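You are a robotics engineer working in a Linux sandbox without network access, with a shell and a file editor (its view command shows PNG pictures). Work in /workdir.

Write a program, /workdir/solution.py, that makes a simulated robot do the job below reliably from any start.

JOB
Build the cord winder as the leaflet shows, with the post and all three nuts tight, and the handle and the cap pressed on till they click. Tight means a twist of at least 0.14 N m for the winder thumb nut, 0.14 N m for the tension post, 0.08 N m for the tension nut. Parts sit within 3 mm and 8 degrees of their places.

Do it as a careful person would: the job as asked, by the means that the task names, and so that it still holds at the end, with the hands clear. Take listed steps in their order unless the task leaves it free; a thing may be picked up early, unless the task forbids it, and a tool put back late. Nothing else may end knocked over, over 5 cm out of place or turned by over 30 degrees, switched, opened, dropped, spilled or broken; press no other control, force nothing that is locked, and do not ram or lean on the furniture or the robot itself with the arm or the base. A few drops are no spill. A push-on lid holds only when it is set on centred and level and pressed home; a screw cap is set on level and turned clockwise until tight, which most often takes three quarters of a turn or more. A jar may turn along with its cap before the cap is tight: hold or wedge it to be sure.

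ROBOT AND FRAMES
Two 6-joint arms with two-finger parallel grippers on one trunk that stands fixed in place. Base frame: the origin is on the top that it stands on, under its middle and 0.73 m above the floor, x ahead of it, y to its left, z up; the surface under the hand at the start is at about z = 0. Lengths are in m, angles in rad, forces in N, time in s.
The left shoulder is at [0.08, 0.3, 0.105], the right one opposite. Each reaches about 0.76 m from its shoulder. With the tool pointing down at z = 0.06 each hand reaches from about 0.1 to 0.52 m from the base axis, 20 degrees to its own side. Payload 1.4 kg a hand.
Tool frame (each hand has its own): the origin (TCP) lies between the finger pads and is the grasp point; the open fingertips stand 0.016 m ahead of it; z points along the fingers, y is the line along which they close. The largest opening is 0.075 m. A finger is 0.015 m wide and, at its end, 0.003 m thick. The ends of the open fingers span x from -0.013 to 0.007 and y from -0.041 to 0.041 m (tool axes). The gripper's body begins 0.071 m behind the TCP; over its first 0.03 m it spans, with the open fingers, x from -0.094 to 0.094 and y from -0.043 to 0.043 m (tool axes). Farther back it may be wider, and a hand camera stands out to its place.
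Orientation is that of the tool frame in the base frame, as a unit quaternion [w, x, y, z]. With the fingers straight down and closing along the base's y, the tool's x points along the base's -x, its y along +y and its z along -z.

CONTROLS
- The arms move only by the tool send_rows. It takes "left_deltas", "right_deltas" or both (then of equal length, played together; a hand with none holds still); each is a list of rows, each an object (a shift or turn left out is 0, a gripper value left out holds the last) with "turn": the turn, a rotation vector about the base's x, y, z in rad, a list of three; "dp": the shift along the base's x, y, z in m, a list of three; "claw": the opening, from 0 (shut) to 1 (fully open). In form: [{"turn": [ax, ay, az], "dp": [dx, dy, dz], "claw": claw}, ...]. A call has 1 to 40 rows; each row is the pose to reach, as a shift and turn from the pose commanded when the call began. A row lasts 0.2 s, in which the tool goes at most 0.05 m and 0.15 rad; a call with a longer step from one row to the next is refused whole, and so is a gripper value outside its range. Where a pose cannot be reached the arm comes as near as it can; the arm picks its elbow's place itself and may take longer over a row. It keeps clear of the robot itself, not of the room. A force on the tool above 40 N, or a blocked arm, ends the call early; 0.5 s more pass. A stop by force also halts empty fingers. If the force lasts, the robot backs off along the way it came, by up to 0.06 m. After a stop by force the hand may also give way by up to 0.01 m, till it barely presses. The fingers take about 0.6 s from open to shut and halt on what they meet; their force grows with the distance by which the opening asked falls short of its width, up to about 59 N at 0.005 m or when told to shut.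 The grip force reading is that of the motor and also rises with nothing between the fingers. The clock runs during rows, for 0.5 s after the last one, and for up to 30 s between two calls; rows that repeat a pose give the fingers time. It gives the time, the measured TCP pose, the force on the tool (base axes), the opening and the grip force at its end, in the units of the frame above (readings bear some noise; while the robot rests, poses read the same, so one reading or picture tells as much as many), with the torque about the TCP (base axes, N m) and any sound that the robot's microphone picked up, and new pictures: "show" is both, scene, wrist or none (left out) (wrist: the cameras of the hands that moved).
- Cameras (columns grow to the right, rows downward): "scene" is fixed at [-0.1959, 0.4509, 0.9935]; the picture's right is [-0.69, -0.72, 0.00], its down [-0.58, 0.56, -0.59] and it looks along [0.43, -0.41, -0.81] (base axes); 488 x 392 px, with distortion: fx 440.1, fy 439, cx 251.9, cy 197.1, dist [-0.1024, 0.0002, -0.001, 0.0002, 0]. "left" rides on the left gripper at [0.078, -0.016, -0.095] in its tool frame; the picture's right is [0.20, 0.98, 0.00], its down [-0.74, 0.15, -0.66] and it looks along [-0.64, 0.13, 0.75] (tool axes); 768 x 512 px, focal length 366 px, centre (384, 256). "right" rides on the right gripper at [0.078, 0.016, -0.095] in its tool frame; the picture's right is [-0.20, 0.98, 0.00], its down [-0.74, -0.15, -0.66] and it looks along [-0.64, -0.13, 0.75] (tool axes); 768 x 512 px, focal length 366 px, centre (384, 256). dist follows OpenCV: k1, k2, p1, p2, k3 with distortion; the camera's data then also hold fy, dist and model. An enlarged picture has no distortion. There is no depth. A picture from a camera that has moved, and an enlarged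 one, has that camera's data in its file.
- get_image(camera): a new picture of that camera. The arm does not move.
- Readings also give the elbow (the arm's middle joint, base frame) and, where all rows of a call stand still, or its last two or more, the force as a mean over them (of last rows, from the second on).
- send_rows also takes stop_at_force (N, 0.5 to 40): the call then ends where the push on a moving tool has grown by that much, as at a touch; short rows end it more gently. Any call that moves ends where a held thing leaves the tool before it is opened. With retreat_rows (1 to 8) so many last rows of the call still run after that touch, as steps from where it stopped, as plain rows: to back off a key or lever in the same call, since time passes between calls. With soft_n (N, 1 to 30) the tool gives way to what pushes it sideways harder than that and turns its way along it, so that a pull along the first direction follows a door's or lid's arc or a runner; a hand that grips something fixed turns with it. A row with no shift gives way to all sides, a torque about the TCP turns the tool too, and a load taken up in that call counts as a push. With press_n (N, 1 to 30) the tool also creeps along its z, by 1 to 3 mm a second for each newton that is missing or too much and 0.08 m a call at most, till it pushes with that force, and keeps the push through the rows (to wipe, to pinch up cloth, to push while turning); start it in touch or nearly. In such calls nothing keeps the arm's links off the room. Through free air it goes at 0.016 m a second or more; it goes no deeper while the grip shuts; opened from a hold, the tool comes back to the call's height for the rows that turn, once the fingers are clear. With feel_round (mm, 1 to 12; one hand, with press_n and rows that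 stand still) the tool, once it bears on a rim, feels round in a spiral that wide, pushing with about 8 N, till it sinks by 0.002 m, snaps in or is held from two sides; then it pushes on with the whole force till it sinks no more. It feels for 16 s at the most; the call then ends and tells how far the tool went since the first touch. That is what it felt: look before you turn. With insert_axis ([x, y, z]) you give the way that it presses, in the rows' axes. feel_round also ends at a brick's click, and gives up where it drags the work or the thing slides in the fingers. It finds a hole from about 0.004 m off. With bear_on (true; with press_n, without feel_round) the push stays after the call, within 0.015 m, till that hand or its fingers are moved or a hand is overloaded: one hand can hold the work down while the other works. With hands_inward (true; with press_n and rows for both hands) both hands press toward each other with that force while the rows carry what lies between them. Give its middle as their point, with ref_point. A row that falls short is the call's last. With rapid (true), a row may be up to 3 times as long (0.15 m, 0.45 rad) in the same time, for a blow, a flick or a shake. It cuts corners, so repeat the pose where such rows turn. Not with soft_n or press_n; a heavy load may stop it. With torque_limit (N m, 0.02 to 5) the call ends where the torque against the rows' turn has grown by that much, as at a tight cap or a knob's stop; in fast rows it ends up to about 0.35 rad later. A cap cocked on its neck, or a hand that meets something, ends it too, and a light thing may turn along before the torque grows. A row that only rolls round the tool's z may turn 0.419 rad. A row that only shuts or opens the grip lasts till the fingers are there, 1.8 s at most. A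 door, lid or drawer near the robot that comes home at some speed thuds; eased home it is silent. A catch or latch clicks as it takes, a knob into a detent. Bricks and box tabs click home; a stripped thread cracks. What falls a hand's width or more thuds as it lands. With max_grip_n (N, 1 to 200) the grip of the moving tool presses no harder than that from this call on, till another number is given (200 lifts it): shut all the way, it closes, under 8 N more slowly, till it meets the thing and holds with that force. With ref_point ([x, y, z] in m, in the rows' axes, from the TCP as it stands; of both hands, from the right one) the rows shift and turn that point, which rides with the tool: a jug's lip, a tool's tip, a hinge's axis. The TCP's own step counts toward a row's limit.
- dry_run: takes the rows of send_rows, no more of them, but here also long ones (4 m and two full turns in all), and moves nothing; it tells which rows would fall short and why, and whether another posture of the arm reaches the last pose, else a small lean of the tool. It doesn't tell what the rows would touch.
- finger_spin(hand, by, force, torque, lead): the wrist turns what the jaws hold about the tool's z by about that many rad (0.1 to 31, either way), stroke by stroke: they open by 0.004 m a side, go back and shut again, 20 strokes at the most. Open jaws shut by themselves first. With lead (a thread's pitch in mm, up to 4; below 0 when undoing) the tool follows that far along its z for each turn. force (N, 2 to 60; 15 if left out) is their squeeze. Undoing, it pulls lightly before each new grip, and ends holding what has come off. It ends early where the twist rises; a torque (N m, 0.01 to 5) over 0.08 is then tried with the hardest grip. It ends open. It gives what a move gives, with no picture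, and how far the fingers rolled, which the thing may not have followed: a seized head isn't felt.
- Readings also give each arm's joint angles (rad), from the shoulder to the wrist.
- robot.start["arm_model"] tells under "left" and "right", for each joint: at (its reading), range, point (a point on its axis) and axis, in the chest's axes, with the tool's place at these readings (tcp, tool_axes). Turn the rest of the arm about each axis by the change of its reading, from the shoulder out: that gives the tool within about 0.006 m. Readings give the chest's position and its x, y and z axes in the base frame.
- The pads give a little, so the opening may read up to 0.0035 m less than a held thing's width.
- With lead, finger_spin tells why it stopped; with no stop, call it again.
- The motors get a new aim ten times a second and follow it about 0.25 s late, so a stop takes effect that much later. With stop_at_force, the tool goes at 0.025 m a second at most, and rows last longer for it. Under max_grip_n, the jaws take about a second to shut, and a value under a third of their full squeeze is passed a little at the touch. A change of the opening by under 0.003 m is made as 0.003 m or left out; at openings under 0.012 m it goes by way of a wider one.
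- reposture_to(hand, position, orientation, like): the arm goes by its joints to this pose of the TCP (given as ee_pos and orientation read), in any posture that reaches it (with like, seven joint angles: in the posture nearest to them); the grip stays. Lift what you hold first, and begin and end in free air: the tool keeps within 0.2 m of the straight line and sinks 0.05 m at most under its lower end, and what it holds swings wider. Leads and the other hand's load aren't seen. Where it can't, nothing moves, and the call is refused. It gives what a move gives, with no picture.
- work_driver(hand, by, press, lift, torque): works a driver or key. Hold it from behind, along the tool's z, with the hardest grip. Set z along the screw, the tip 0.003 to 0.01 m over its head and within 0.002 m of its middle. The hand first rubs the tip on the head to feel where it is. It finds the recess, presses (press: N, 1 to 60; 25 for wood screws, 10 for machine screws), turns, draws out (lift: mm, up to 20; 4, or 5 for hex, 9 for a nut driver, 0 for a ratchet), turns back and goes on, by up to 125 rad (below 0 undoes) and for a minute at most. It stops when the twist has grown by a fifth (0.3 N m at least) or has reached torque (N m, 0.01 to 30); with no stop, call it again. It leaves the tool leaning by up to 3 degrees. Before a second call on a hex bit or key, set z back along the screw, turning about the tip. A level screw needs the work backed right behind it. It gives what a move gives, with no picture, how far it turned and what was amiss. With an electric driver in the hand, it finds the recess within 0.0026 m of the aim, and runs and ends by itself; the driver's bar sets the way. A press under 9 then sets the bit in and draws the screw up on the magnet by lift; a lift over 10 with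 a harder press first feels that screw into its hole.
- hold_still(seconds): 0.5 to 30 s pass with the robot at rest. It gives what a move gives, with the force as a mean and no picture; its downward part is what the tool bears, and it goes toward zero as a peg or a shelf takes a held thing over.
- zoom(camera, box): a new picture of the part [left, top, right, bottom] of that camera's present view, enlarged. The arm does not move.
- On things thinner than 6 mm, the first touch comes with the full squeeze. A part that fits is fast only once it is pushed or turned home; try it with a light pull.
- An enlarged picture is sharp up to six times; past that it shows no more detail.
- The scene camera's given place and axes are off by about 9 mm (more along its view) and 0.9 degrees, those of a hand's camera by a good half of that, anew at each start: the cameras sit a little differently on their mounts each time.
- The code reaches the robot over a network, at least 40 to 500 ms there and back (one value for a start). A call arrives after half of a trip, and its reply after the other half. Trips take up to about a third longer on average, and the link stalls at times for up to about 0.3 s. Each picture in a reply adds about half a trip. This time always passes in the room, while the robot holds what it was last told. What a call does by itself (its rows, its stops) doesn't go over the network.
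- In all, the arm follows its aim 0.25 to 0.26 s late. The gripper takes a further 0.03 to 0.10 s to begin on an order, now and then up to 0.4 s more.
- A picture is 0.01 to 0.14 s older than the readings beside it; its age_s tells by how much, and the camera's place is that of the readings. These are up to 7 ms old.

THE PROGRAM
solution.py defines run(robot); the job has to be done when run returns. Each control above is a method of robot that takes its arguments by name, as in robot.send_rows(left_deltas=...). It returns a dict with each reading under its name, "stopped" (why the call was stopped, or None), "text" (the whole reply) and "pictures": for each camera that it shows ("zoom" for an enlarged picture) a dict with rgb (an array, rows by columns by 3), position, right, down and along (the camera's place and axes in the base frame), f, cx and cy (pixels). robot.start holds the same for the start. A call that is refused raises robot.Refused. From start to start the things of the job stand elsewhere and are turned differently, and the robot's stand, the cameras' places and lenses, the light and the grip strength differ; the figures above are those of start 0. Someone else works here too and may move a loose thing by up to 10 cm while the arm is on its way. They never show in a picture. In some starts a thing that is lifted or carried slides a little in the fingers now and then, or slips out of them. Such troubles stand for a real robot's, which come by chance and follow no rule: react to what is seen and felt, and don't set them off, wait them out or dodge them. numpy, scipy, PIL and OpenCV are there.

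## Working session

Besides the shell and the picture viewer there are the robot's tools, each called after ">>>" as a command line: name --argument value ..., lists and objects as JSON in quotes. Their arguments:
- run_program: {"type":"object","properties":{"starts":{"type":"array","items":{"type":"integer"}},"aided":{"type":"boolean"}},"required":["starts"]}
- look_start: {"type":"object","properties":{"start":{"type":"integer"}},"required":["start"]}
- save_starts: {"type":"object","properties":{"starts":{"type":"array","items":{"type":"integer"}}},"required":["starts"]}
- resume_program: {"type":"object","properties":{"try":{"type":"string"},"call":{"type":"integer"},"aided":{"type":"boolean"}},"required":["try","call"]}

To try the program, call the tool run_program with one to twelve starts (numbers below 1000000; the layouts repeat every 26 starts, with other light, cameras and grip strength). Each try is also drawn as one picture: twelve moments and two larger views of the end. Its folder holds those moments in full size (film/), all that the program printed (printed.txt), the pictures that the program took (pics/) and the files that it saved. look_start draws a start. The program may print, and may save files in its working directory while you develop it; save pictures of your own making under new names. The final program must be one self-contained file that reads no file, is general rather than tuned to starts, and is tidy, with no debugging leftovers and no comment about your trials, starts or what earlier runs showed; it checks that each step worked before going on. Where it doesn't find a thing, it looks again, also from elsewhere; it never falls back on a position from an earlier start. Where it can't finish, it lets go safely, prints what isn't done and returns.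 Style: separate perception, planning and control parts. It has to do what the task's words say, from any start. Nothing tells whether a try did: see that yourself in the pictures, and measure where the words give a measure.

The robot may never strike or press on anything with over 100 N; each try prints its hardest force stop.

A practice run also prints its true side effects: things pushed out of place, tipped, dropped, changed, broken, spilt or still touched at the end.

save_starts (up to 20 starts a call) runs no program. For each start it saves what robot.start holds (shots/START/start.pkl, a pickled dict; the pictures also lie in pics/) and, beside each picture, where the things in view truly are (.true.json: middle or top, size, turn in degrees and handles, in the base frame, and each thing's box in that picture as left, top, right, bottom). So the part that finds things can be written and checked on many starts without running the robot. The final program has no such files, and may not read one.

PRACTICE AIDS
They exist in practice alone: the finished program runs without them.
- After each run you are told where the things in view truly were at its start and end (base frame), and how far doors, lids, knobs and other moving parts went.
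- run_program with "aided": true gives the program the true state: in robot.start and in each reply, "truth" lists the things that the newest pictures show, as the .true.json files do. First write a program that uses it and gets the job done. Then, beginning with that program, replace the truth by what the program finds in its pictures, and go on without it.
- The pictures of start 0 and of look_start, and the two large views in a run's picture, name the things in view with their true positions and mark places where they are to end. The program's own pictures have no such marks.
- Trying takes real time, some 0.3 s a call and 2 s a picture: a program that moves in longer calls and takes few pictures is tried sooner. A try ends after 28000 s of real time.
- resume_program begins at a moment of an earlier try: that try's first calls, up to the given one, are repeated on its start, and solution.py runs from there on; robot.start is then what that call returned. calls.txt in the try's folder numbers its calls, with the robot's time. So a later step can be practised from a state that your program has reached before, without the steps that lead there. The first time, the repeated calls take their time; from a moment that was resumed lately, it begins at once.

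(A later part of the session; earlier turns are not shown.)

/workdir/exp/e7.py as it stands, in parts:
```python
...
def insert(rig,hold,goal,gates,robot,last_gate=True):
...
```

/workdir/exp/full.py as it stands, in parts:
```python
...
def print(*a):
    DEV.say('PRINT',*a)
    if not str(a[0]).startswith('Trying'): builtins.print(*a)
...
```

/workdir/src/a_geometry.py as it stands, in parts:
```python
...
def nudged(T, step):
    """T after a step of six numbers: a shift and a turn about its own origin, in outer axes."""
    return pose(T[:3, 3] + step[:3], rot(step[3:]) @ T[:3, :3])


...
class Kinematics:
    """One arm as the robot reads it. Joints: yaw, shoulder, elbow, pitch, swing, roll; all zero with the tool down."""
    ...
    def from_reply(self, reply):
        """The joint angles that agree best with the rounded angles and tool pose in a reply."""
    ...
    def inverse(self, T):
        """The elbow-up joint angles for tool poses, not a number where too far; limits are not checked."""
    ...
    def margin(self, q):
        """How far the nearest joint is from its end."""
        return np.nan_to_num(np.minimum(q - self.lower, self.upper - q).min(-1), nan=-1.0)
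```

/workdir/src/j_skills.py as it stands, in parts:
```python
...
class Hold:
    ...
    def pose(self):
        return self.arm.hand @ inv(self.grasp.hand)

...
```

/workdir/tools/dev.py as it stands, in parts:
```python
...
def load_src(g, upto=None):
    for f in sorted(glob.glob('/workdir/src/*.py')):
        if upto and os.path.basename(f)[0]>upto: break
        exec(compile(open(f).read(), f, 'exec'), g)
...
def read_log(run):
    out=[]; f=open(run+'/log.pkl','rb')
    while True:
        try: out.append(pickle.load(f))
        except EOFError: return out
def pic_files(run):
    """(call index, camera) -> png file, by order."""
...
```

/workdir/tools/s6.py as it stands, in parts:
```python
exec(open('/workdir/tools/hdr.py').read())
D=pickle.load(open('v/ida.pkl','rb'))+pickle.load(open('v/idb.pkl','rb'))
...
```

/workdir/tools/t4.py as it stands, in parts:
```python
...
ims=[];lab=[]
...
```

```bash
cd /workdir; cat src/c_models.py; sed -n 1065,1125p runs/012_start0/calls.txt | cut -c1-160
```

```text
# ======================================================================================
# Models of the hand, the fixtures and the parts (lengths in mm, measured from pictures)
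# ======================================================================================

TOOTH = [(-3.5, 2.4), (0.0, 1.9), (2.4, 0.68)]
FULL_OPENING = 75 * MM
FINGER_TIP = np.array([[6.5, 0, 16], [-5.7, 0, 16]]) * MM
FINGER_SKEW = rot(np.array([0.38, -0.35, 0.29]) * DEG)


def mirrored(solids, side):
    return [(loops * [1, -1, 1])[:, ::-1] for loops in solids] if side == "left" else solids


def finger_solids(gap):
    """The right hand's fingers in its tool frame, each from its sections as (z, outer y)."""
    solids = []
    for sign, sections in ((1, [(-61.4, 24.7), (-53.5, 24.8), (-11.1, 7.5), (16, 3.0)]),
                           (-1, [(-61.4, 23.4), (-47.4, 23.1), (-10.4, 7.8), (16, 3.1)])):
        loops = []
        for z, outer in sections:
            inner, back = np.interp(z, [-61.4, 16], [4.2, 0]), np.interp(z, [-61.4, 16], [-78.2, -6.3])
            loops.append([(6.3, inner, z), (6.3, outer, z), (back, outer, z), (back, inner, z)])
        loops = np.array(loops) + [0, gap / MM / 2, 0]
        caps = np.repeat(loops[[0, -1]].mean(1, keepdims=True), 4, 1)
        loops = np.concatenate([caps[:1], loops, caps[1:]])
        solids.append((loops if sign > 0 else (loops * [1, -1, 1])[:, ::-1]) @ FINGER_SKEW.T)
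    return solids


@functools.lru_cache(32)
def hand_meshes(gap, side):
    """The fingers and the palm."""
    half = gap / MM / 2
    palm = [box(-87, 8, -half - 26, -half + 37, -75, -59), box(-87, -3, -48, 48, -100, -64)]
    return Mesh(*mirrored(finger_solids(gap), side)), Mesh(*mirrored(palm, side))


@functools.lru_cache(32)
def hand_spheres(gap):
    """Spheres (x, y, z, radius) that fill the hand, with a margin that grows away from the fingertips."""
    spheres = []
    for z in (14.5, 11.5, 7.5, 2, -5, -13, -22, -32, -43, -54):
        inner, back = np.interp(z, [-61.4, 16], [4.2, 0]), np.interp(z, [-61.4, 16], [-77.5, -5.6])
        radius = (np.interp(z, [-50, -11, 16], [24.5, 7.8, 3.0]) - inner) / 2
        first, last = back + 1.2 * radius, 6.5 - radius
        spheres += [(x, sign * (gap / MM / 2 + inner + radius), z, radius + 0.04 * (14.5 - z)) for sign in (1, -1)
                    for x in np.linspace(first, last, int((last - first) / max(1.4 * radius, 4)) + 2)]
    width = max(gap / MM / 2 + 37, 48) - 10
    spheres += [(x, y, -70, 14) for x, y in lattice(np.linspace(-80, 0, 6), np.linspace(-width, width, 7))]
    spheres += [(x, y, -95, 26) for x, y in lattice([-72, -44, -14], [-30, 0, 30])]
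    spheres += [(x, y, -102, 22) for x, y in lattice([30, 60, 88], [-14, 14])]
    spheres += [(-44, 0, z, 38) for z in (-125, -166)]
    return np.array(spheres) * MM


# Spheres that fill the upper arm, the forearm and the wrist at zero angles, by the number of their link.
ARM_SPHERES = {1: np.array([(20, 0, z, 50) for z in (130, 200, 264)]) * MM,
               2: np.array([(x, 0, 324, 45) for x in (60, 120, 190, 265)]) * MM,
               3: np.array([(x, 0, 250, 38) for x in (305, 335)]) * MM}
UPPER_ARM = Mesh(*[cylinder(55, z, z + 30, 12, (20, 0)) for z in range(0, 300, 30)])
FOLDED_ARM = Mesh(cylinder(60, 0, 400), box(-160, 245, -70, 70, 140, 520))
SHOULDER = Mesh(box(-45, 44, -104, 104, 0, 8), cylinder(48, 0, 140))
POLE = Mesh(cylinder(56, 0, 25), cylinder(30, 0, 1000))

PLATE_TOP, WASHER_TOP = 14, 16
CRANK_X, IDLER_X, REEL_X, POST_X, SLOT_X = -101, -40.5, 0, 62.4, 106.5
PLATE_OUTLINE = rounded_box(-158.4, 127, -47.9, 47.9, 10)


def spindle(x, washer, shoulder, tip):
    return [cylinder(washer, PLATE_TOP - 1, WASHER_TOP, 24, (x, 0)),
            lathe([(0, 15), (5, 15), (5, shoulder), (3, shoulder + 0.5), (3, tip), (0, tip)], 16, (x, 0))]


PLATE = Mesh(prism(PLATE_OUTLINE, 0, PLATE_TOP),
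             cylinder(3.3, 13, 14.02, 16, (POST_X, 0)),
             box(SLOT_X - 2.95, SLOT_X + 2.95, -6.45, 6.45, 13, 14.02),
             *[cylinder(4.8, 13, 18.4, 16, (x, y)) for x in (-147, 115.6) for y in (-36.1, 36.1)],
             *spindle(CRANK_X, 15, 55, 64), *spindle(IDLER_X, 10, 35, 42.4), *spindle(REEL_X, 9, 87, 96.4))
LETTERING = box(28, 100, -42, -28, 13, 14.02)

BOARD_TOP, BOARD_HOLE = 12, (67.5, 12.8, 22)
BOARD = Mesh(box(-92.3, 92.3, -112.7, 112.7, 0, BOARD_TOP),
             tube(3.4, 11, 11, BOARD_HOLE[2], 24) + [*BOARD_HOLE[:2], 0],
             lathe([(0, 11), (16, 11), (16, 19.4), (7.5, 19.4), (7.5, 22.3), (0, 22.3)], 24, (-52.4, 75)),
             cylinder(2.5, 11, 21, 16, (65, -45)), box(67, 81, 65, 85, 11, 24.7))

# The leaflet's frame lies in its face; the wall stands behind it.
LEAFLET_FACE = pose(np.array([0, -96.5, 1.5]) * MM, rot(60 * DEG * EX))
LEAFLET = Mesh(box(-211, 211, 0, 301, -3, 0))
BEHIND_LEAFLET = Mesh(box(-215, 215, -90, 100, 0, 12), box(-215, 215, 30, 100, 0, 230), box(-2000, 2000, 150, 500, 0, 1500))
# What the hands keep clear of till the table has been searched: parts anywhere, and cones beside the leaflet.
LOW_THINGS, TALL_THINGS = Mesh(box(-400, 900, -900, 900, 0, 70)), Mesh(box(215, 700, -45, 150, 0, 170))
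CONE = Mesh(lathe([(0, 0), (47, 0), (44, 70), (37, 145), (17, 145), (15, 165), (0, 165)], 24))


class Kind:
    """A kind of part. Its frame stands on its underside, as it is built in.

    tone: its lightness, redness and warmth against those of the table.
    waists: where the fingers may take it, each a radius and the lowest and highest z in mm, the best first.
    sides: for a part that is not round, the azimuths along which the fingers may close, one list for each waist.
    period: the turn after which it looks the same; zero for a round part.
    reversible: it fits either way up. blind: its ends differ mainly by the bore in the lower one.
    stands: it can be left standing on the table."""

    def __init__(self, name, tone, mesh, waists, squeeze=30, sides=None, period=0.0, reversible=False, blind=False, stands=True):
        self.name, self.mesh, self.squeeze, self.period, self.reversible = name, mesh, squeeze, period, reversible
        self.waists, self.sides, self.blind, self.stands = np.array(waists) * MM, sides, blind, stands
        self.tone, self.height = np.float32(tone), mesh.vertices[:, 2].max()
        self.flip = turned(np.eye(4), np.pi * EX, [0, 0, self.height / 2])
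        self.skin = np.c_[self.spread_points(60), np.zeros(60)]
        self.rests = []
        for normal in [-EZ, *mesh.resting_normals()]:
            if all(self.apart(normal, -rest[2, :3]) > 12 * DEG for rest in self.rests):
                self.rests.append(self.grounded(pose(rotation=rot(swing_between(normal, -EZ))), 0.0))

    def apart(self, a, b):
        """How much two directions in the part's frame differ, given its symmetry."""
        if self.sides:
            return angle_between(a, b)
        a, b = (abs(v[2]) if self.reversible else v[2] for v in (a, b))
        return abs(np.arcsin(np.clip(a, -1, 1)) - np.arcsin(np.clip(b, -1, 1)))

    def spread_points(self, count):
        points = np.vstack([self.mesh.vertices, self.mesh.middles])
        distances, chosen = np.linalg.norm(points - self.mesh.centre, axis=1), []
        for _ in range(count):
            chosen.append(points[distances.argmax()])
            distances = np.minimum(distances, np.linalg.norm(points - chosen[-1], axis=1))
        return np.array(chosen)

    def bottom(self, T):
        return (self.mesh.vertices @ T[2, :3]).min() + T[2, 3]

    def grounded(self, T, level):
        return shifted(T, (level - self.bottom(T)) * EZ)


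def gear(teeth):
    return prism(gear_outline(teeth, 1.25 * teeth - 0.18), 0, 9.4)


def knurled_nut(radius, hub, height):
    return Mesh(lathe([(3.9, 0), (hub, 0), (hub, 4.1), (radius, 4.1), (radius, height), (3.4, height)]))


YELLOW, BLUE, WHITE, WOOD = (-0.35, 0.09, 1.03), (-0.7, -0.5, -1.0), (0.12, -0.06, -0.13), (-0.3, 0.15, 0.2)
ORANGE, BLACK, RED, STEEL = (-0.3, 0.51, 0.75), (-1.03, -0.12, -0.29), (-0.58, 1.02, 0.35), (0.05, -0.08, -0.22)
BRASS, GREEN = (-0.45, 0.17, 0.85), (-0.54, -0.53, 0.03)
PIN_X, ARM_TOP = 50, 37.5
PINION = Kind("reel pinion", YELLOW, Mesh(gear(12), cylinder(11.15, 9, 13), lathe([(0, 10), (8.8, 10), (8.8, 18.8), (0, 18.8)], 6),
                                  tube(5.3, 7.55, 10, 69.4, 24)), [(7.55, 50, 70), (7.55, 24, 50)], period=60 * DEG)
IDLER = Kind("idler gear", BLUE, Mesh(gear(20), tube(5.3, 10.03, 9, 19.4)), [(10, 11, 20), (27.2, 1.5, 9.4)], period=18 * DEG)
CRANK = Kind("crank wheel", WHITE, Mesh(gear(28), tube(5.3, 12.9, 9, ARM_TOP), prism(stadium(7, PIN_X, 9), 29.4, ARM_TOP - 0.01),
                                 lathe([(0, 37), (3.95, 37), (3.95, 59.5), (3, 61.8), (0, 61.8)], 16, (PIN_X, 0))),
             [(12.9, 20, 38)], squeeze=45, sides=[[90, 270]], period=360 * DEG)
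HANDLE = Kind("crank handle", WOOD, Mesh(lathe([(5, 0), (7.9, 0), (9.4, 3), (9.4, 33.3), (7.3, 35.7), (0, 35.7), (0, 25), (4.2, 25)])),
              [(9.4, 16, 33)], squeeze=45, blind=True)
CAP = Kind("idler cap", ORANGE, Mesh(lathe([(3.6, 0), (8.95, 0), (8.95, 9.9), (7.55, 11.1), (0, 11.1), (0, 8), (3.2, 8)])),
           [(9, 2, 10)], squeeze=45, blind=True)
THUMB_NUT = Kind("thumb nut", BLACK, knurled_nut(11.6, 7.45, 14), [(11.8, 3, 14)])
DRIVE_FLANGE = Kind("drive flange", BLACK, Mesh(np.array([ring(r, z, 36) for r, z in [
    (hexagon(17.6), 0), (28.05, 0), (28.05, 5.1), (14.15, 5.1), (14.15, 11.4), (hexagon(17.2), 11.4)]])),
    [(14.1, 6, 11.5), (28, 1.2, 5)], period=60 * DEG)
CORE = Kind("reel core", WOOD, Mesh(tube(14.5, 17, 0, 43.4)), [(17, 26, 44)], squeeze=8, reversible=True)
TOP_FLANGE = Kind("top flange", RED, Mesh(lathe([(7.95, 0), (14, 0), (14, 6.8), (28.2, 6.8), (28.2, 11.7), (7.95, 11.7)], 40)), [(28, 3, 12)])
POST = Kind("tension post", STEEL, Mesh(lathe([(0, 0), (2.75, 0), (2.75, 8.1), (8.95, 8.1), (8.95, 36.7), (7.6, 36.7), (7.6, 43.8),
                                        (2.55, 43.8), (2.55, 70), (0, 70)], 24)), [(9, 22, 37), (9, 8, 22)], squeeze=45, stands=False)
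DISC = Kind("tension disc", STEEL, Mesh(lathe([(3.35, 3.7), (8.9, 3.7), (13.95, 0), (14, 0), (14, 0.9), (9, 4.7), (3.35, 4.7)]), crease=25 * DEG),
            [(14, -4, 4.5)], squeeze=12)
SPRING = Kind("tension spring", STEEL, Mesh(tube(4.0, 4.7, 0, 13.4, 20)), [(4.6, 4, 14)], squeeze=8, reversible=True)
TENSION_NUT = Kind("tension nut", BRASS, knurled_nut(9.65, 6, 13), [(9.8, 3, 13)])
GUIDE = Kind("cord guide", GREEN, Mesh(on_end(prism(stadium(12, 48.2, 9.05), -3.88, 3.88)),
                                on_end(cylinder(4.95, -4.15, 4.15, 16, (48.9, 0))), box(-2.6, 2.6, -6, 6, 0, 12.5)),
             [(4, 26, 42), (9.05, 30, 48)], sides=[[0, 180], [90, 270]], period=180 * DEG, stands=False)
KIT = [PINION, IDLER, CRANK, HANDLE, CAP, THUMB_NUT, THUMB_NUT, DRIVE_FLANGE, CORE, TOP_FLANGE, POST, DISC, DISC, SPRING,
       TENSION_NUT, GUIDE]

# Where the board's holders keep parts, in the board's frame.
HOLDERS = [(DISC, pose(np.array([-53, -41, 17.2]) * MM)), (DISC, pose(np.array([12, -41, 21]) * MM) @ DISC.flip),
           (GUIDE, pose(np.array([74, 75, 12.5]) * MM)), (POST, pose(np.array([*BOARD_HOLE[:2], BOARD_HOLE[2] - 8.1]) * MM))]
1065 2047.5 s zoom
1066 2051.2 s send_rows
1067 2051.6 s get_image
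1068 2052.1 s zoom
1069 2055.2 s send_rows
1070 2055.6 s get_image
1071 2056.2 s zoom
1072 2058.2 s send_rows
1073 2059.2 s send_rows
1074 2061.1 s send_rows
1075 2062.9 s send_rows
1076 2064.0 s send_rows
1077 2065.9 s send_rows
1078 2068.4 s send_rows
1079 2071.2 s send_rows
1080 2071.5 s get_image
1081 2072.1 s zoom
1082 2073.6 s send_rows
1083 2074.7 s send_rows
1084 2075.7 s send_rows
1085 2076.7 s send_rows
1086 2077.8 s send_rows
1087 2080.6 s send_rows
1088 2081.8 s send_rows
1089 2082.9 s send_rows
1090 2083.9 s send_rows
1091 2085.0 s send_rows
1092 2086.1 s send_rows
1093 2088.4 s send_rows
1094 2090.7 s send_rows
1095 2091.7 s send_rows
1096 2093.3 s send_rows
1097 2095.3 s send_rows
1098 2095.7 s get_image
1099 2096.2 s zoom
1100 2101.3 s send_rows
1101 2101.6 s get_image
1102 2102.2 s zoom
1103 2105.3 s send_rows
1104 2105.6 s get_image
1105 2106.2 s zoom
1106 2109.7 s send_rows
1107 2110.0 s get_image
1108 2110.9 s zoom
1109 2114.9 s send_rows
1110 2115.2 s get_image
1111 2115.8 s zoom
1112 2120.2 s send_rows
1113 2120.6 s get_image
1114 2121.1 s zoom
1115 2123.3 s send_rows
1116 2124.3 s send_rows
1117 2126.1 s send_rows
1118 2128.0 s send_rows
1119 2129.2 s send_rows
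1120 2130.3 s send_rows
1121 2131.4 s send_rows
1122 2132.4 s send_rows
1123 2135.7 s send_rows
1124 2136.7 s send_rows
1125 2138.0 s send_rows
```

```bash
cd /workdir; cat > tools/pics.py <<'E'
# usage: pics.py run out n1 n2 ...   montage of the pictures of these calls
import sys; sys.path.insert(0,'/workdir/tools')
import dev,cv2,numpy as np,os
run,out=sys.argv[1:3]; run=run if '/' in run else 'runs/'+run
out='v/'+out+'.png'
if os.path.exists(out): os.remove(out)
F=dev.pic_files(run); ims=[]
W=int(os.environ.get('W',512))
for n in map(int,sys.argv[3:]):
    f=[v for (m,c),v in F.items() if m==n]
    if not f: print('none',n); continue
    im=cv2.resize(cv2.imread(f[0]),(W,W*2//3),interpolation=cv2.INTER_AREA); cv2.putText(im,str(n),(4,16),0,0.55,(0,255,255),2); ims.append(im)
C=int(os.environ.get('C',3))
while len(ims)%C: ims.append(ims[0]*0)
cv2.imwrite(out,np.vstack([np.hstack(ims[i:i+C]) for i in range(0,len(ims),C)]))
E
cat > tools/calls.py <<'E'
# usage: calls.py run a b : joint readings and forces per call
import sys; sys.path.insert(0,'/workdir/tools')
import dev,numpy as np
np.set_printoptions(suppress=True,linewidth=200,precision=1)
run=sys.argv[1]; run=run if '/' in run else 'runs/'+run
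a,b=map(int,sys.argv[2:4]); g={}; dev.load_src(g,'a')
K=None
for n,name,kw,r,t in dev.read_log(run):
    if name=='start': K={s:g['Kinematics'](r,s) if False else None for s in('left','right')}
    if a<=n<=b and name=='send_rows':
        s='left' if 'left_deltas' in kw else 'right'; d=kw[s+'_deltas']
        print(n,s[0],len(d),'claw %.2f'%d[0]['claw'] if 'claw' in d[0] else '','dp',np.array(d[-1]['dp'])*1e3,'p',np.array(r[s+'_ee_pos'])*1e3,'q',' '.join('%.3f'%x for x in r[s+'_joint angles']),'F',np.array(r[s+'_contact_force']),'gap %.1f'%(r[s+'_finger_gap']*1e3),r.get('stopped') or '',r.get('heard') or '')
E
python3 tools/pics.py 012_start0 a 1071 1081 1098 1111 1113 1114 1150 1151 1164; python3 tools/calls.py 012_start0 1079 1097;  python3 tools/calls.py 012_start0 1115 1124; cat src/a_geometry.py | sed -n '/^class Kinematics/,$p'
```

```text
1079 r 9  dp [ 21.3 158.8  18.5] p [ 278.3 -191.2   90.3] q 0.288 -0.023 0.000 1.990 1.173 1.541 1.009 F [ 0.8 -0.8  1.4] gap 26.4  
1082 r 2  dp [-0.5  0.3 -5.9] p [ 277.8 -189.8   84.9] q 0.288 -0.016 0.000 2.007 1.150 1.531 1.009 F [ 0.4 -0.1  1.3] gap 26.4  
1083 r 1  dp [2.9 0.1 3.3] p [ 279.7 -189.9   85.3] q 0.278 -0.016 0.000 2.009 1.143 1.517 1.000 F [0.1 0.7 0.7] gap 26.4  
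1084 r 1  dp [-2.8 -1.9  0.7] p [ 279.5 -190.2   85.7] q 0.271 -0.016 0.000 2.007 1.145 1.510 0.995 F [-0.5  1.1 -0.4] gap 26.4  
1085 r 1  dp [ 0.3 -0.   0.5] p [ 279.7 -190.3   86.1] q 0.264 -0.016 0.000 2.007 1.147 1.499 0.991 F [-0.5  0.3 -0.1] gap 26.4  
1086 r 1  dp [ 0.1 -0.1  0.5] p [ 279.7 -190.    86.8] q 0.258 -0.016 0.000 2.007 1.147 1.489 0.991 F [-0.1  0.9  0. ] gap 26.4  
1087 r 7  dp [ -0.1   0.  -15.6] p [ 279.8 -189.7   81.6] q 0.281 -0.014 0.000 2.021 1.127 1.524 1.004 F [ 1.4 -1.1  5.1] gap 26.6  
1088 r 2  dp [ 2.7  0.8 18.1] p [ 278.3 -189.9   85.6] q 0.281 -0.016 0.000 2.007 1.150 1.522 1.004 F [-0.2 -0.6 -0.8] gap 26.6  
1089 r 1  dp [-1.7  0.7 -3.3] p [ 278.5 -188.7   86.1] q 0.276 -0.016 0.000 2.007 1.148 1.506 1.002 F [2.  0.3 0.4] gap 26.6  
1090 r 1  dp [ 0.8 -0.7 -0. ] p [ 278.7 -189.1   86.2] q 0.271 -0.014 0.000 2.007 1.148 1.503 0.998 F [ 0.2  1.4 -0.6] gap 26.6  
1091 r 1  dp [-1.9 -0.7  0.3] p [ 279.  -190.2   86.3] q 0.264 -0.016 0.000 2.007 1.150 1.496 0.993 F [0.3 0.8 0.2] gap 26.6  
1092 r 1  dp [ 0.1 -0.1  0.6] p [ 279.1 -190.4   86.5] q 0.258 -0.014 0.000 2.007 1.150 1.491 0.991 F [-0.5 -0.3 -0.3] gap 26.6  
1093 r 7  dp [ -0.    0.  -15.7] p [ 278.9 -190.1   80.2] q 0.278 -0.012 0.000 2.026 1.126 1.518 1.004 F [ 1.7 -1.8  5.8] gap 26.6  
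1094 r 7  dp [ -0.4  -0.  -17.1] p [ 278.2 -187.9   65.8] q 0.283 -0.003 0.000 2.075 1.063 1.513 1.007 F [ 0.  -0.4  7. ] gap 26.6  
1095 r 1  dp [ 2.4 -0.6 10.9] p [ 278.6 -189.1   66.3] q 0.276 -0.003 0.000 2.075 1.065 1.511 1.002 F [-1.   0.3  1.8] gap 26.6  
1096 r 1 claw 0.47 dp [0. 0. 0.] p [ 279.3 -189.2   65.8] q 0.278 -0.003 0.000 2.075 1.061 1.513 1.004 F [1.  1.1 0.4] gap 34.6  
1097 r 6  dp [ 1.   1.2 34.6] p [ 279.4 -189.4   95.4] q 0.276 -0.024 0.000 1.977 1.180 1.511 0.997 F [-0.3  0.7 -1.1] gap 34.6  
1115 r 5  dp [  0.    2.9 -24.2] p [ 277.  -229.7   46.4] q 0.374 -0.112 0.000 2.229 0.942 1.433 -1.000 F [ 0.1 -0.5  1.1] gap 40.6  
1116 r 1  dp [1.7 2.1 1.9] p [ 276.9 -228.5   46.3] q 0.368 -0.112 0.000 2.229 0.941 1.417 -1.005 F [0.2 0.2 0.9] gap 40.6  
1117 r 5  dp [ -2.1  -2.2 -18.8] p [ 276.9 -229.9   30.5] q 0.375 -0.087 0.000 2.274 0.874 1.435 -1.002 F [ 1.7 -0.2  4.4] gap 40.6  
1118 r 5  dp [-0.1 -0.  -6.5] p [ 276.8 -229.7   30. ] q 0.375 -0.089 0.000 2.278 0.871 1.435 -1.000 F [ 0.  -0.1 10.3] gap 40.6  
1119 r 1  dp [1.2 0.2 9.7] p [ 277.  -230.    30.6] q 0.375 -0.089 0.000 2.276 0.873 1.436 -1.002 F [0.2 0.2 2.3] gap 40.6  
1120 r 1  dp [-3.2 -0.4  1.1] p [ 275.2 -230.2   30.7] q 0.377 -0.099 0.000 2.285 0.871 1.435 -0.998 F [-0.5 -0.2  0. ] gap 40.6  
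1121 r 1  dp [5.  2.  0.6] p [ 275.5 -230.    30.5] q 0.377 -0.091 0.000 2.278 0.876 1.436 -0.998 F [-2.7 -1.1  0.9] gap 40.6  
1122 r 1  dp [3.7 1.5 3.6] p [ 276.8 -229.3   31. ] q 0.379 -0.093 0.000 2.278 0.869 1.438 -0.998 F [ 1.3 -0.2  0. ] gap 40.6  
1123 r 1 claw 0.00 dp [0. 0. 0.] p [ 271.4 -229.    35.4] q 0.384 -0.106 0.000 2.269 0.906 1.431 -0.995 F [-2.  -1.3  4.2] gap 0.0  
1124 r 1  dp [-8.7 -4.  -0.4] p [ 271.2 -229.2   35.3] q 0.380 -0.106 0.000 2.269 0.908 1.424 -1.004 F [-1.   2.6  0. ] gap 0.0  
class Kinematics:
    """One arm as the robot reads it. Joints: yaw, shoulder, elbow, pitch, swing, roll; all zero with the tool down."""

    AXES = np.array([EZ, EY, EY, EY, EX, EZ])
    POINTS = np.array([[0, 0, 0], [0.02, 0, 0], [0.02, 0, 0.264], [0.265, 0, 0.324],
                       [0.265, 0, 0.25], [0.265, 0, 0.25]])
    TWISTS = np.array([twist(axis, point) for axis, point in zip(AXES, POINTS)])
    TOOL = pose([0.221, 0, 0.0837], np.diag([-1.0, 1.0, -1.0]))
    ZERO = np.array([0, 0, 1, 1, 1, 0]) * np.pi / 2
    REAL_JOINTS = [0, 1, 3, 4, 5, 6]

    def __init__(self, side, start):
        model = start["arm_model"][side]
        self.side, self.mirror = side, 1 if side == "left" else -1
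        self.signs = np.array([-self.mirror, 1, 1, 1, self.mirror, self.mirror])
        self.origin = np.array([*model["point"][0][:2], start["chest position"][2]])
        limits = (np.array(model["range"])[self.REAL_JOINTS].T - self.ZERO) * self.signs
        self.lower, self.upper = limits.min(0), limits.max(0)

    def from_reply(self, reply):
        """The joint angles that agree best with the rounded angles and tool pose in a reply."""
        q = (np.array(reply[self.side + "_joint angles"])[self.REAL_JOINTS] - self.ZERO) * self.signs
        w, x, y, z = reply[self.side + "_orientation"]
        read = pose(reply[self.side + "_ee_pos"], Rotation.from_quat([x, y, z, w]).as_matrix())
        weights = np.repeat([6.0, 0.7], 3)
        J = self.jacobian(q) * weights[:, None]
        return q + np.linalg.solve(J.T @ J + np.eye(6), J.T @ (difference(read, self.forward(q)) * weights))

    def links(self, q):
        """How each link has moved from where it is at zero angles."""
        moves = hinged(self.TWISTS, q)
        moves[..., 0, :3, 3] += self.origin
        for i in range(1, 6):
            moves[..., i, :, :] = moves[..., i - 1, :, :] @ moves[..., i, :, :]
        return moves

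    def forward(self, q):
        return self.links(q)[..., 5, :, :] @ self.TOOL

    def jacobian(self, q, point=None):
        """The step of a point that rides with the tool, by default the TCP, for a step of each joint."""
        links = self.links(q)
        point = (links[5] @ self.TOOL)[:3, 3] if point is None else point
        axes = np.einsum("nij,nj->ni", links[:, :3, :3], self.AXES)
        pivots = np.einsum("nij,nj->ni", links[:, :3, :3], self.POINTS) + links[:, :3, 3]
        return np.vstack([np.cross(axes, point - pivots).T, axes.T])

    def inverse(self, T):
        """The elbow-up joint angles for tool poses, not a number where too far; limits are not checked."""
        moved = T @ inv(self.TOOL)
        wrist = moved[..., :3, :3] @ self.POINTS[4] + moved[..., :3, 3] - self.origin
        yaw = azimuth(wrist)
        R = hinged(self.TWISTS[0], -yaw) @ moved
        lean = np.arctan2(R[..., 0, 2], R[..., 2, 2])
        swing = -np.arcsin(np.clip(R[..., 1, 2], -1, 1))
        roll = np.arctan2(R[..., 1, 0], R[..., 1, 1])
        upper, fore, hand = np.diff(self.POINTS[1:5], axis=0)
        x = np.hypot(wrist[..., 0], wrist[..., 1]) - self.POINTS[1, 0] - hand[2] * np.sin(lean)
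        z = wrist[..., 2] - hand[2] * np.cos(lean)
        a, b = np.linalg.norm(upper), np.linalg.norm(fore)
        cosine = (x * x + z * z - a * a - b * b) / (2 * a * b)
        bend = np.arccos(np.where(np.abs(cosine) < 0.97, cosine, np.nan))
        shoulder = np.arctan2(x, z) - np.arctan2(b * np.sin(bend), a + b * cosine)
        elbow = bend - np.arctan2(fore[0], fore[2])
        return np.stack([yaw, shoulder, elbow, lean - shoulder - elbow, swing, roll], -1)

    def margin(self, q):
        """How far the nearest joint is from its end."""
        return np.nan_to_num(np.minimum(q - self.lower, self.upper - q).min(-1), nan=-1.0)
```

View /workdir/v/a.png

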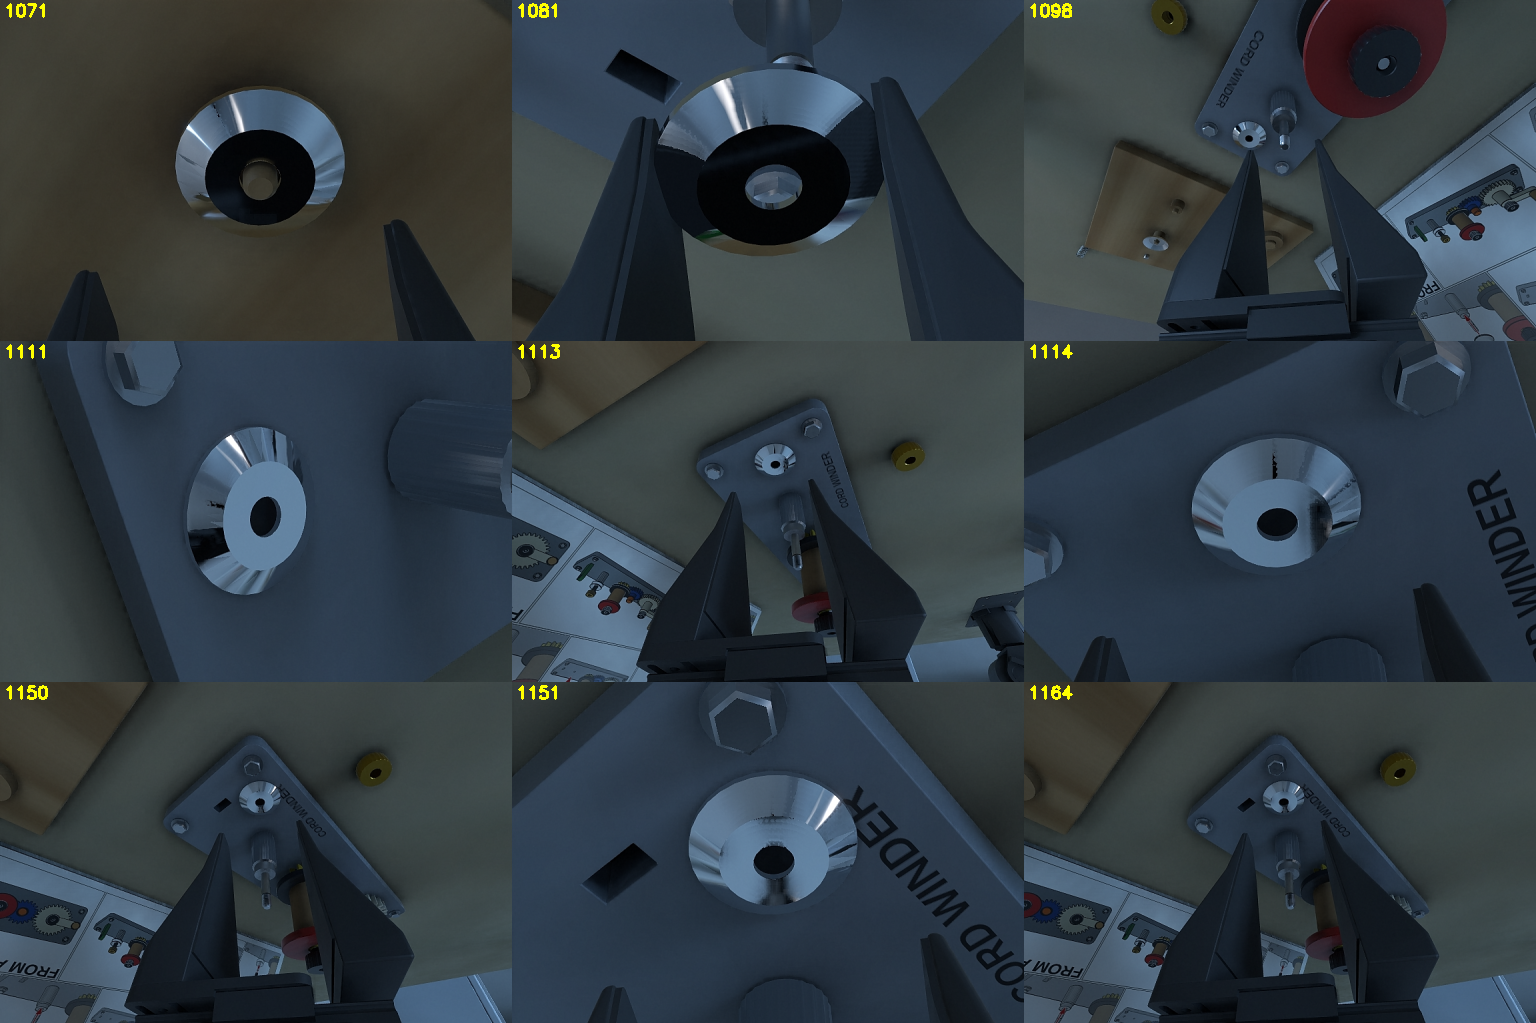

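```bash
cd /workdir; cat > tools/drift.py <<'E'
import sys; sys.path.insert(0,'/workdir/tools')
import dev,numpy as np
np.set_printoptions(suppress=True,linewidth=200,precision=0)
dev.load_src(globals(),'a')
run='runs/'+sys.argv[1]; L=dev.read_log(run); K={s:Kinematics(s,L[0][3]) for s in('left','right')}; C={}; R={'left':[],'right':[]}
for n,name,kw,r,t in L:
    if name=='reposture_to':
        w,x,y,z=kw['orientation']; C[kw['hand']]=pose(kw['position'],Rotation.from_quat([x,y,z,w]).as_matrix()); print(n,'repost',kw['hand'],r['text'][:80] if 'REF' in r['text'] else '')
    if name=='send_rows':
        s='left' if 'left_deltas' in kw else 'right'; d=kw[s+'_deltas'][-1]
        C[s]=nudged(C[s],np.r_[d['dp'],d['turn']])
        q=K[s].from_reply(r); e=q-K[s].inverse(C[s]); R[s].append((n,*(e*1e3),K[s].margin(K[s].inverse(C[s]))*1e3))
        extra=[k for k in r if k not in L[0][3] and k not in('stopped','text','truth','heard','pictures')]
        if r['stopped'] or extra: print(n,r['stopped'],[(k,str(r[k])[:150]) for k in extra])
for s in R:
    a=np.array(R[s]); print(s)
    for i in range(0,len(a),25): print(int(a[i,0]),np.median(a[i:i+25,1:7],0),(np.percentile(a[i:i+25,1:7],90,axis=0)+np.percentile(a[i:i+25,1:7],10,axis=0))/2,'min margin %.0f'%a[i:i+25,7].min())
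E
python3 tools/drift.py 012_start0 | cut -c1-250 | awk '!/_mean/' | head -90; python3 - <<'E'
import sys; sys.path.insert(0,'/workdir/tools')
import dev
L=dev.read_log('/workdir/runs/012_start0')
print([r['text'] for n,name,kw,r,t in L if n==1083 and name=='send_rows'][0][:900])
E
```

```text
1 repost right 
2 repost left 
3 None [("right joints allow a turn about the tool's z of", '[0.0, -1.396]')]
5 None [("right joints allow a turn about the tool's z of", '[1.396, -1.396]')]
7 None [("right joints allow a turn about the tool's z of", '[4.363, 0.0]')]
9 None [("right joints allow a turn about the tool's z of", '[4.189, 0.0]')]
11 None [("right joints allow a turn about the tool's z of", '[2.793, -1.571]')]
13 None [("right joints allow a turn about the tool's z of", '[0.0, -4.189]')]
15 None [("right joints allow a turn about the tool's z of", '[1.745, -2.618]')]
16 None [("right joints allow a turn about the tool's z of", '[1.92, -2.269]')]
18 None [("right joints allow a turn about the tool's z of", '[4.363, -0.175]')]
20 None [("right joints allow a turn about the tool's z of", '[2.269, -2.094]')]
21 None [("right joints allow a turn about the tool's z of", '[1.396, -2.967]')]
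23 None [("right joints allow a turn about the tool's z of", '[0.524, -0.175]')]
25 None [("right joints allow a turn about the tool's z of", '[1.745, -1.745]')]
26 None [("left joints allow a turn about the tool's z of", '[1.222, 0.0]')]
28 None [("left joints allow a turn about the tool's z of", '[1.571, -1.571]')]
30 None [("left joints allow a turn about the tool's z of", '[0.0, -4.363]')]
32 None [("left joints allow a turn about the tool's z of", '[0.0, -4.189]')]
34 None [("left joints allow a turn about the tool's z of", '[2.967, -1.222]')]
35 None [("left joints allow a turn about the tool's z of", '[4.014, -0.175]')]
37 None [("left joints allow a turn about the tool's z of", '[1.396, -2.793]')]
38 None [("left joints allow a turn about the tool's z of", '[0.0, -4.189]')]
40 None [("left joints allow a turn about the tool's z of", '[2.793, -1.396]')]
41 None [("left joints allow a turn about the tool's z of", '[3.316, -0.873]')]
43 None [("left joints allow a turn about the tool's z of", '[4.014, -0.349]')]
45 None [("left joints allow a turn about the tool's z of", '[1.745, -2.618]')]
46 None [("left joints allow a turn about the tool's z of", '[0.698, -3.665]')]
48 None [("left joints allow a turn about the tool's z of", '[2.269, -1.92]')]
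50 None [("left joints allow a turn about the tool's z of", '[0.175, -1.396]')]
59 None [("left joints allow a turn about the tool's z of", '[1.571, -2.094]')]
60 None [("left joints allow a turn about the tool's z of", '[1.571, -1.571]')]
61 None [("right joints allow a turn about the tool's z of", '[1.047, -3.142]')]
69 None [("right joints allow a turn about the tool's z of", '[0.175, -1.222]')]
75 None [("right joints allow a turn about the tool's z of", '[0.698, -3.316]')]
77 None [("right joints allow a turn about the tool's z of", '[1.571, -1.571]')]
78 None [("left joints allow a turn about the tool's z of", '[0.175, -4.189]')]
81 None [("left joints allow a turn about the tool's z of", '[2.967, -1.222]')]
82 None [("left joints allow a turn about the tool's z of", '[0.349, -1.047]')]
85 None [("left joints allow a turn about the tool's z of", '[1.745, -1.745]')]
86 None [("right joints allow a turn about the tool's z of", '[0.873, -3.491]')]
94 None [("right joints allow a turn about the tool's z of", '[2.269, -1.92]')]
105 None [("right joints allow a turn about the tool's z of", '[1.222, -2.094]')]
116 None [("right joints allow a turn about the tool's z of", '[1.745, -2.443]')]
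126 None [("right joints allow a turn about the tool's z of", '[1.745, -2.618]')]
134 None [("right joints allow a turn about the tool's z of", '[0.175, -4.189]')]
140 None [("right joints allow a turn about the tool's z of", '[3.142, -1.222]')]
150 None [("right joints allow a turn about the tool's z of", '[3.142, -1.222]')]
159 None [("right joints allow a turn about the tool's z of", '[2.269, -2.094]')]
167 None [("right joints allow a turn about the tool's z of", '[4.014, -0.175]')]
177 None [("right joints allow a turn about the tool's z of", '[4.014, -0.175]')]
191 None [("right joints allow a turn about the tool's z of", '[0.524, -3.665]')]
199 None [("right joints allow a turn about the tool's z of", '[0.698, -3.665]')]
205 None [("right joints allow a turn about the tool's z of", '[1.571, -1.571]')]
206 None [("left joints allow a turn about the tool's z of", '[2.269, -1.396]')]
213 None [("left joints allow a turn about the tool's z of", '[0.524, -0.698]')]
218 None [("left joints allow a turn about the tool's z of", '[2.793, -1.571]')]
224 None [("left joints allow a turn about the tool's z of", '[1.571, -1.571]')]
225 None [("right joints allow a turn about the tool's z of", '[0.524, -3.665]')]
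229 None [("right joints allow a turn about the tool's z of", '[0.175, -1.047]')]
233 None [("right joints allow a turn about the tool's z of", '[2.269, -2.094]')]
241 None [("right joints allow a turn about the tool's z of", '[1.571, -1.571]')]
242 None [("left joints allow a turn about the tool's z of", '[1.047, -3.142]')]
247 None [("left joints allow a turn about the tool's z of", '[0.349, -4.014]')]
250 None [("left joints allow a turn about the tool's z of", '[1.571, -1.571]')]
251 None [("right joints allow a turn about the tool's z of", '[4.014, -0.175]')]
259 None [("right joints allow a turn about the tool's z of", '[4.014, -0.175]')]
265 None [("right joints allow a turn about the tool's z of", '[4.014, -0.175]')]
273 None [("right joints allow a turn about the tool's z of", '[4.189, -0.349]')]
283 None [("right joints allow a turn about the tool's z of", '[3.491, -0.698]')]
288 None [("right joints allow a turn about the tool's z of", '[1.92, -2.269]')]
291 None [("right joints allow a turn about the tool's z of", '[1.92, -2.269]')]
292 None [("right joints allow a turn about the tool's z of", '[1.92, -2.269]')]
293 None [("right joints allow a turn about the tool's z of", '[1.92, -2.269]')]
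295 None [("right joints allow a turn about the tool's z of", '[1.92, -2.269]')]
296 None [("right joints allow a turn about the tool's z of", '[2.094, -2.269]')]
299 None [("right joints allow a turn about the tool's z of", '[2.094, -2.269]')]
300 None [("right joints allow a turn about the tool's z of", '[2.094, -2.269]')]
301 None [("right joints allow a turn about the tool's z of", '[2.094, -2.269]')]
302 None [("right joints allow a turn about the tool's z of", '[2.094, -2.269]')]
303 None [("right joints allow a turn about the tool's z of", '[2.094, -2.269]')]
304 None [("right joints allow a turn about the tool's z of", '[2.094, -2.269]')]
305 None [("right joints allow a turn about the tool's z of", '[2.094, -2.269]')]
306 None [("right joints allow a turn about the tool's z of", '[2.094, -2.269]')]
307 None [("right joints allow a turn about the tool's z of", '[2.094, -2.269]')]
308 None [("right joints allow a turn about the tool's z of", '[2.094, -2.269]')]
310 None [("right joints allow a turn about the tool's z of", '[2.094, -2.094]')]
313 None [("right joints allow a turn about the tool's z of", '[4.189, -0.175]')]
317 None [("right joints allow a turn about the tool's z of", '[2.443, -1.92]')]
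318 None [("right joints allow a turn about the tool's z of", '[0.873, -3.316]')]
clock: 2074.7
left_ee_pos: [0.1987, 0.3006, 0.1707]
left_orientation: [0.075, 0.002, 0.997, 0.001]
left_contact_force: [1.4, -0.1, 0.4]
left_moment: [0.0, -0.04, 0.0]
left_finger_gap: 0.0146
left_finger_force: 0.2
left_joint angles: [-0.002, -0.452, 0.0, 1.972, 1.471, 1.571, -0.005]
left_elbow: [-0.0349, 0.3001, 0.343]
right_ee_pos: [0.2797, -0.1899, 0.0853]
right_orientation: [-0.014, 0.353, 0.935, 0.024]
right_contact_force: [0.1, 0.7, 0.7]
right_moment: [-0.01, 0.03, 0.02]
right_finger_gap: 0.0264
right_finger_force: 15.7
right_joint angles: [0.278, -0.016, 0.0, 2.009, 1.143, 1.517, 1.0]
right_elbow: [0.0751, -0.2961, 0.369]
right joints allow a turn about the tool's z of: [1.047, -3.316]
chest position: [0.0, 0.0002, 0.1051]
chest axes: [[1.0, 0.0, 0.0], [0.0, 1.0, 0.0], [0.0, 0.0, 1.0]]Traceback (most recent call last):
  File "/workdir/tools/drift.py", line 14, in <module>
    if r['stopped'] or extra: print(n,r['stopped'],[(k,str(r[k])[:150]) for k in extra])
                              ~~~~~^^^^^^^^^^^^^^^^^^^^^^^^^^^^^^^^^^^^^^^^^^^^^^^^^^^^^
BrokenPipeError: [Errno 32] Broken pipe
```

```bash
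cd /workdir; sed -i "s/and k not in('stopped'/and 'joints allow' not in k and 'mean' not in k and k not in('stopped'/" tools/drift.py; python3 tools/drift.py 012_start0 | cut -c1-200 > /tmp/o; wc -l /tmp/o; head -70 /tmp/o
```

```text
41 /tmp/o
1 repost right 
2 repost left 
1141 stopped in row 1 (right hand): the held thing left the tool; the commanded pose is now the measured one [('stopped in row 1 (right hand)', 'the held thing left the tool; the commanded pose is now
1142 repost right 
left
26 [-3. -5. -0. -3.  6.  5.] [-1. -3.  2. -3.  1.  2.] min margin 41
242 [ 0. -0. -1.  3. -2.  1.] [ 2.  2.  1.  2. -0.  2.] min margin 59
414 [ 0.  0. -0.  2.  6.  0.] [ 1. -0. -2.  5.  2. -0.] min margin 113
448 [ 0.  0. -0. 11.  5. -0.] [ 2. -3.  1.  1.  1. -2.] min margin 634
476 [ 1.  0. -0. -2. -1.  0.] [ 1. -2. -2.  3. -1.  1.] min margin 540
504 [ 1. -5. -1. -6.  3. -0.] [  2. -10.  -2.  -4.   6.  -1.] min margin 59
right
3 [ 2. -3.  4.  2.  5. -1.] [-0. -1.  3.  1.  0. -0.] min margin 46
159 [-3. -3.  0.  5. -5. -1.] [-2. -1. -0.  2. -1.  1.] min margin 59
302 [-3. -1. -1.  1. -1.  1.] [-1. -1.  3.  3.  1. -1.] min margin 166
352 [ 1. -4. -0.  3.  3.  0.] [-0. -5.  1.  3.  0. -0.] min margin 48
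539 [-0. -7. -9.  8.  1.  0.] [ 1. -6. -8.  9.  0. -0.] min margin 324
573 [-1.  3. -7.  8.  2.  0.] [-2.  4. -9.  7.  3.  0.] min margin 80
600 [-2.  9. -6.  2.  3.  2.] [-2.  7. -6.  2.  5.  4.] min margin 83
625 [-2. 10. -4.  1.  4.  2.] [-3.  6. -5.  1.  5.  5.] min margin 83
650 [-3.  6. -1.  0.  3.  3.] [-2.  6. -3. -1.  3. 12.] min margin 83
679 [-7. -0. -8.  6. -2.  8.] [-4. -1. -9. 13. -1.  5.] min margin 334
708 [-7.  0. -7. -2.  3.  4.] [ -5.  -3. -11.  13.   1.   4.] min margin 162
739 [-0.  0. -1.  1. -4.  0.] [-3.  4. -9.  4. -2.  1.] min margin 256
772 [-3.  1. -3.  3. -1.  1.] [-2.  6. -5.  3.  1.  1.] min margin 342
803 [ -4.   0. -17.   5.  -3.   6.] [ -4.   7. -12.   4.   3.   4.] min margin 118
832 [-5.  8. -6. -0.  4.  4.] [-6.  7. -5.  2.  6.  8.] min margin 98
857 [-4.  9. -5.  0.  5.  5.] [-5.  8. -6.  5.  7.  8.] min margin 98
882 [-1.  1. -4. -4.  6.  4.] [-3.  4. -6. -0.  3. 17.] min margin 98
913 [-11.  -0.   0.  -6.   5.   7.] [-9. -4.  4. -4.  4.  6.] min margin 121
940 [-10.  -0.  -0.   0.   4.  11.] [-10.  -5.  -3.   0.   6.   6.] min margin 124
968 [-10.   0.  -0.  -8.   1.   5.] [-10.   3.   0.  -8.   4.   8.] min margin 126
993 [-10.   0.  -0.  -9.   1.   2.] [-10.   2.   1.  -7.   4.  10.] min margin 126
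1018 [-11.   0.  -0. -10.   1.   3.] [-10.   4.   1.  -8.   4.  12.] min margin 126
1043 [ -7.   5.  -3. -11.   1.   9.] [-6.  6. -0. -8. -1. 19.] min margin 126
1074 [-8.  0. -1. -2. -4.  5.] [-11.  -1.  -6.   5.  -3.   9.] min margin 84
1109 [-17.   0.  -1.   2.   8.  17.] [-14.   4.  -0.  13.   4.  14.] min margin 259
1143 [-1. -0. -1. -0. -1. -1.] [-2. -1. -7. 13.  2.  0.] min margin 470
1180 [-2. -0. -6. -0. -0.  2.] [ -2.  -5. -11.  18.   3.  -0.] min margin 463
1213 [-0.  0. -0. -0. -1. -0.] [-0. -2. -8. 14. -0.  2.] min margin 466
1246 [-0.  0. -3. -1. -0. -1.] [-1. -2. -8. 12.  2.  1.] min margin 59
```

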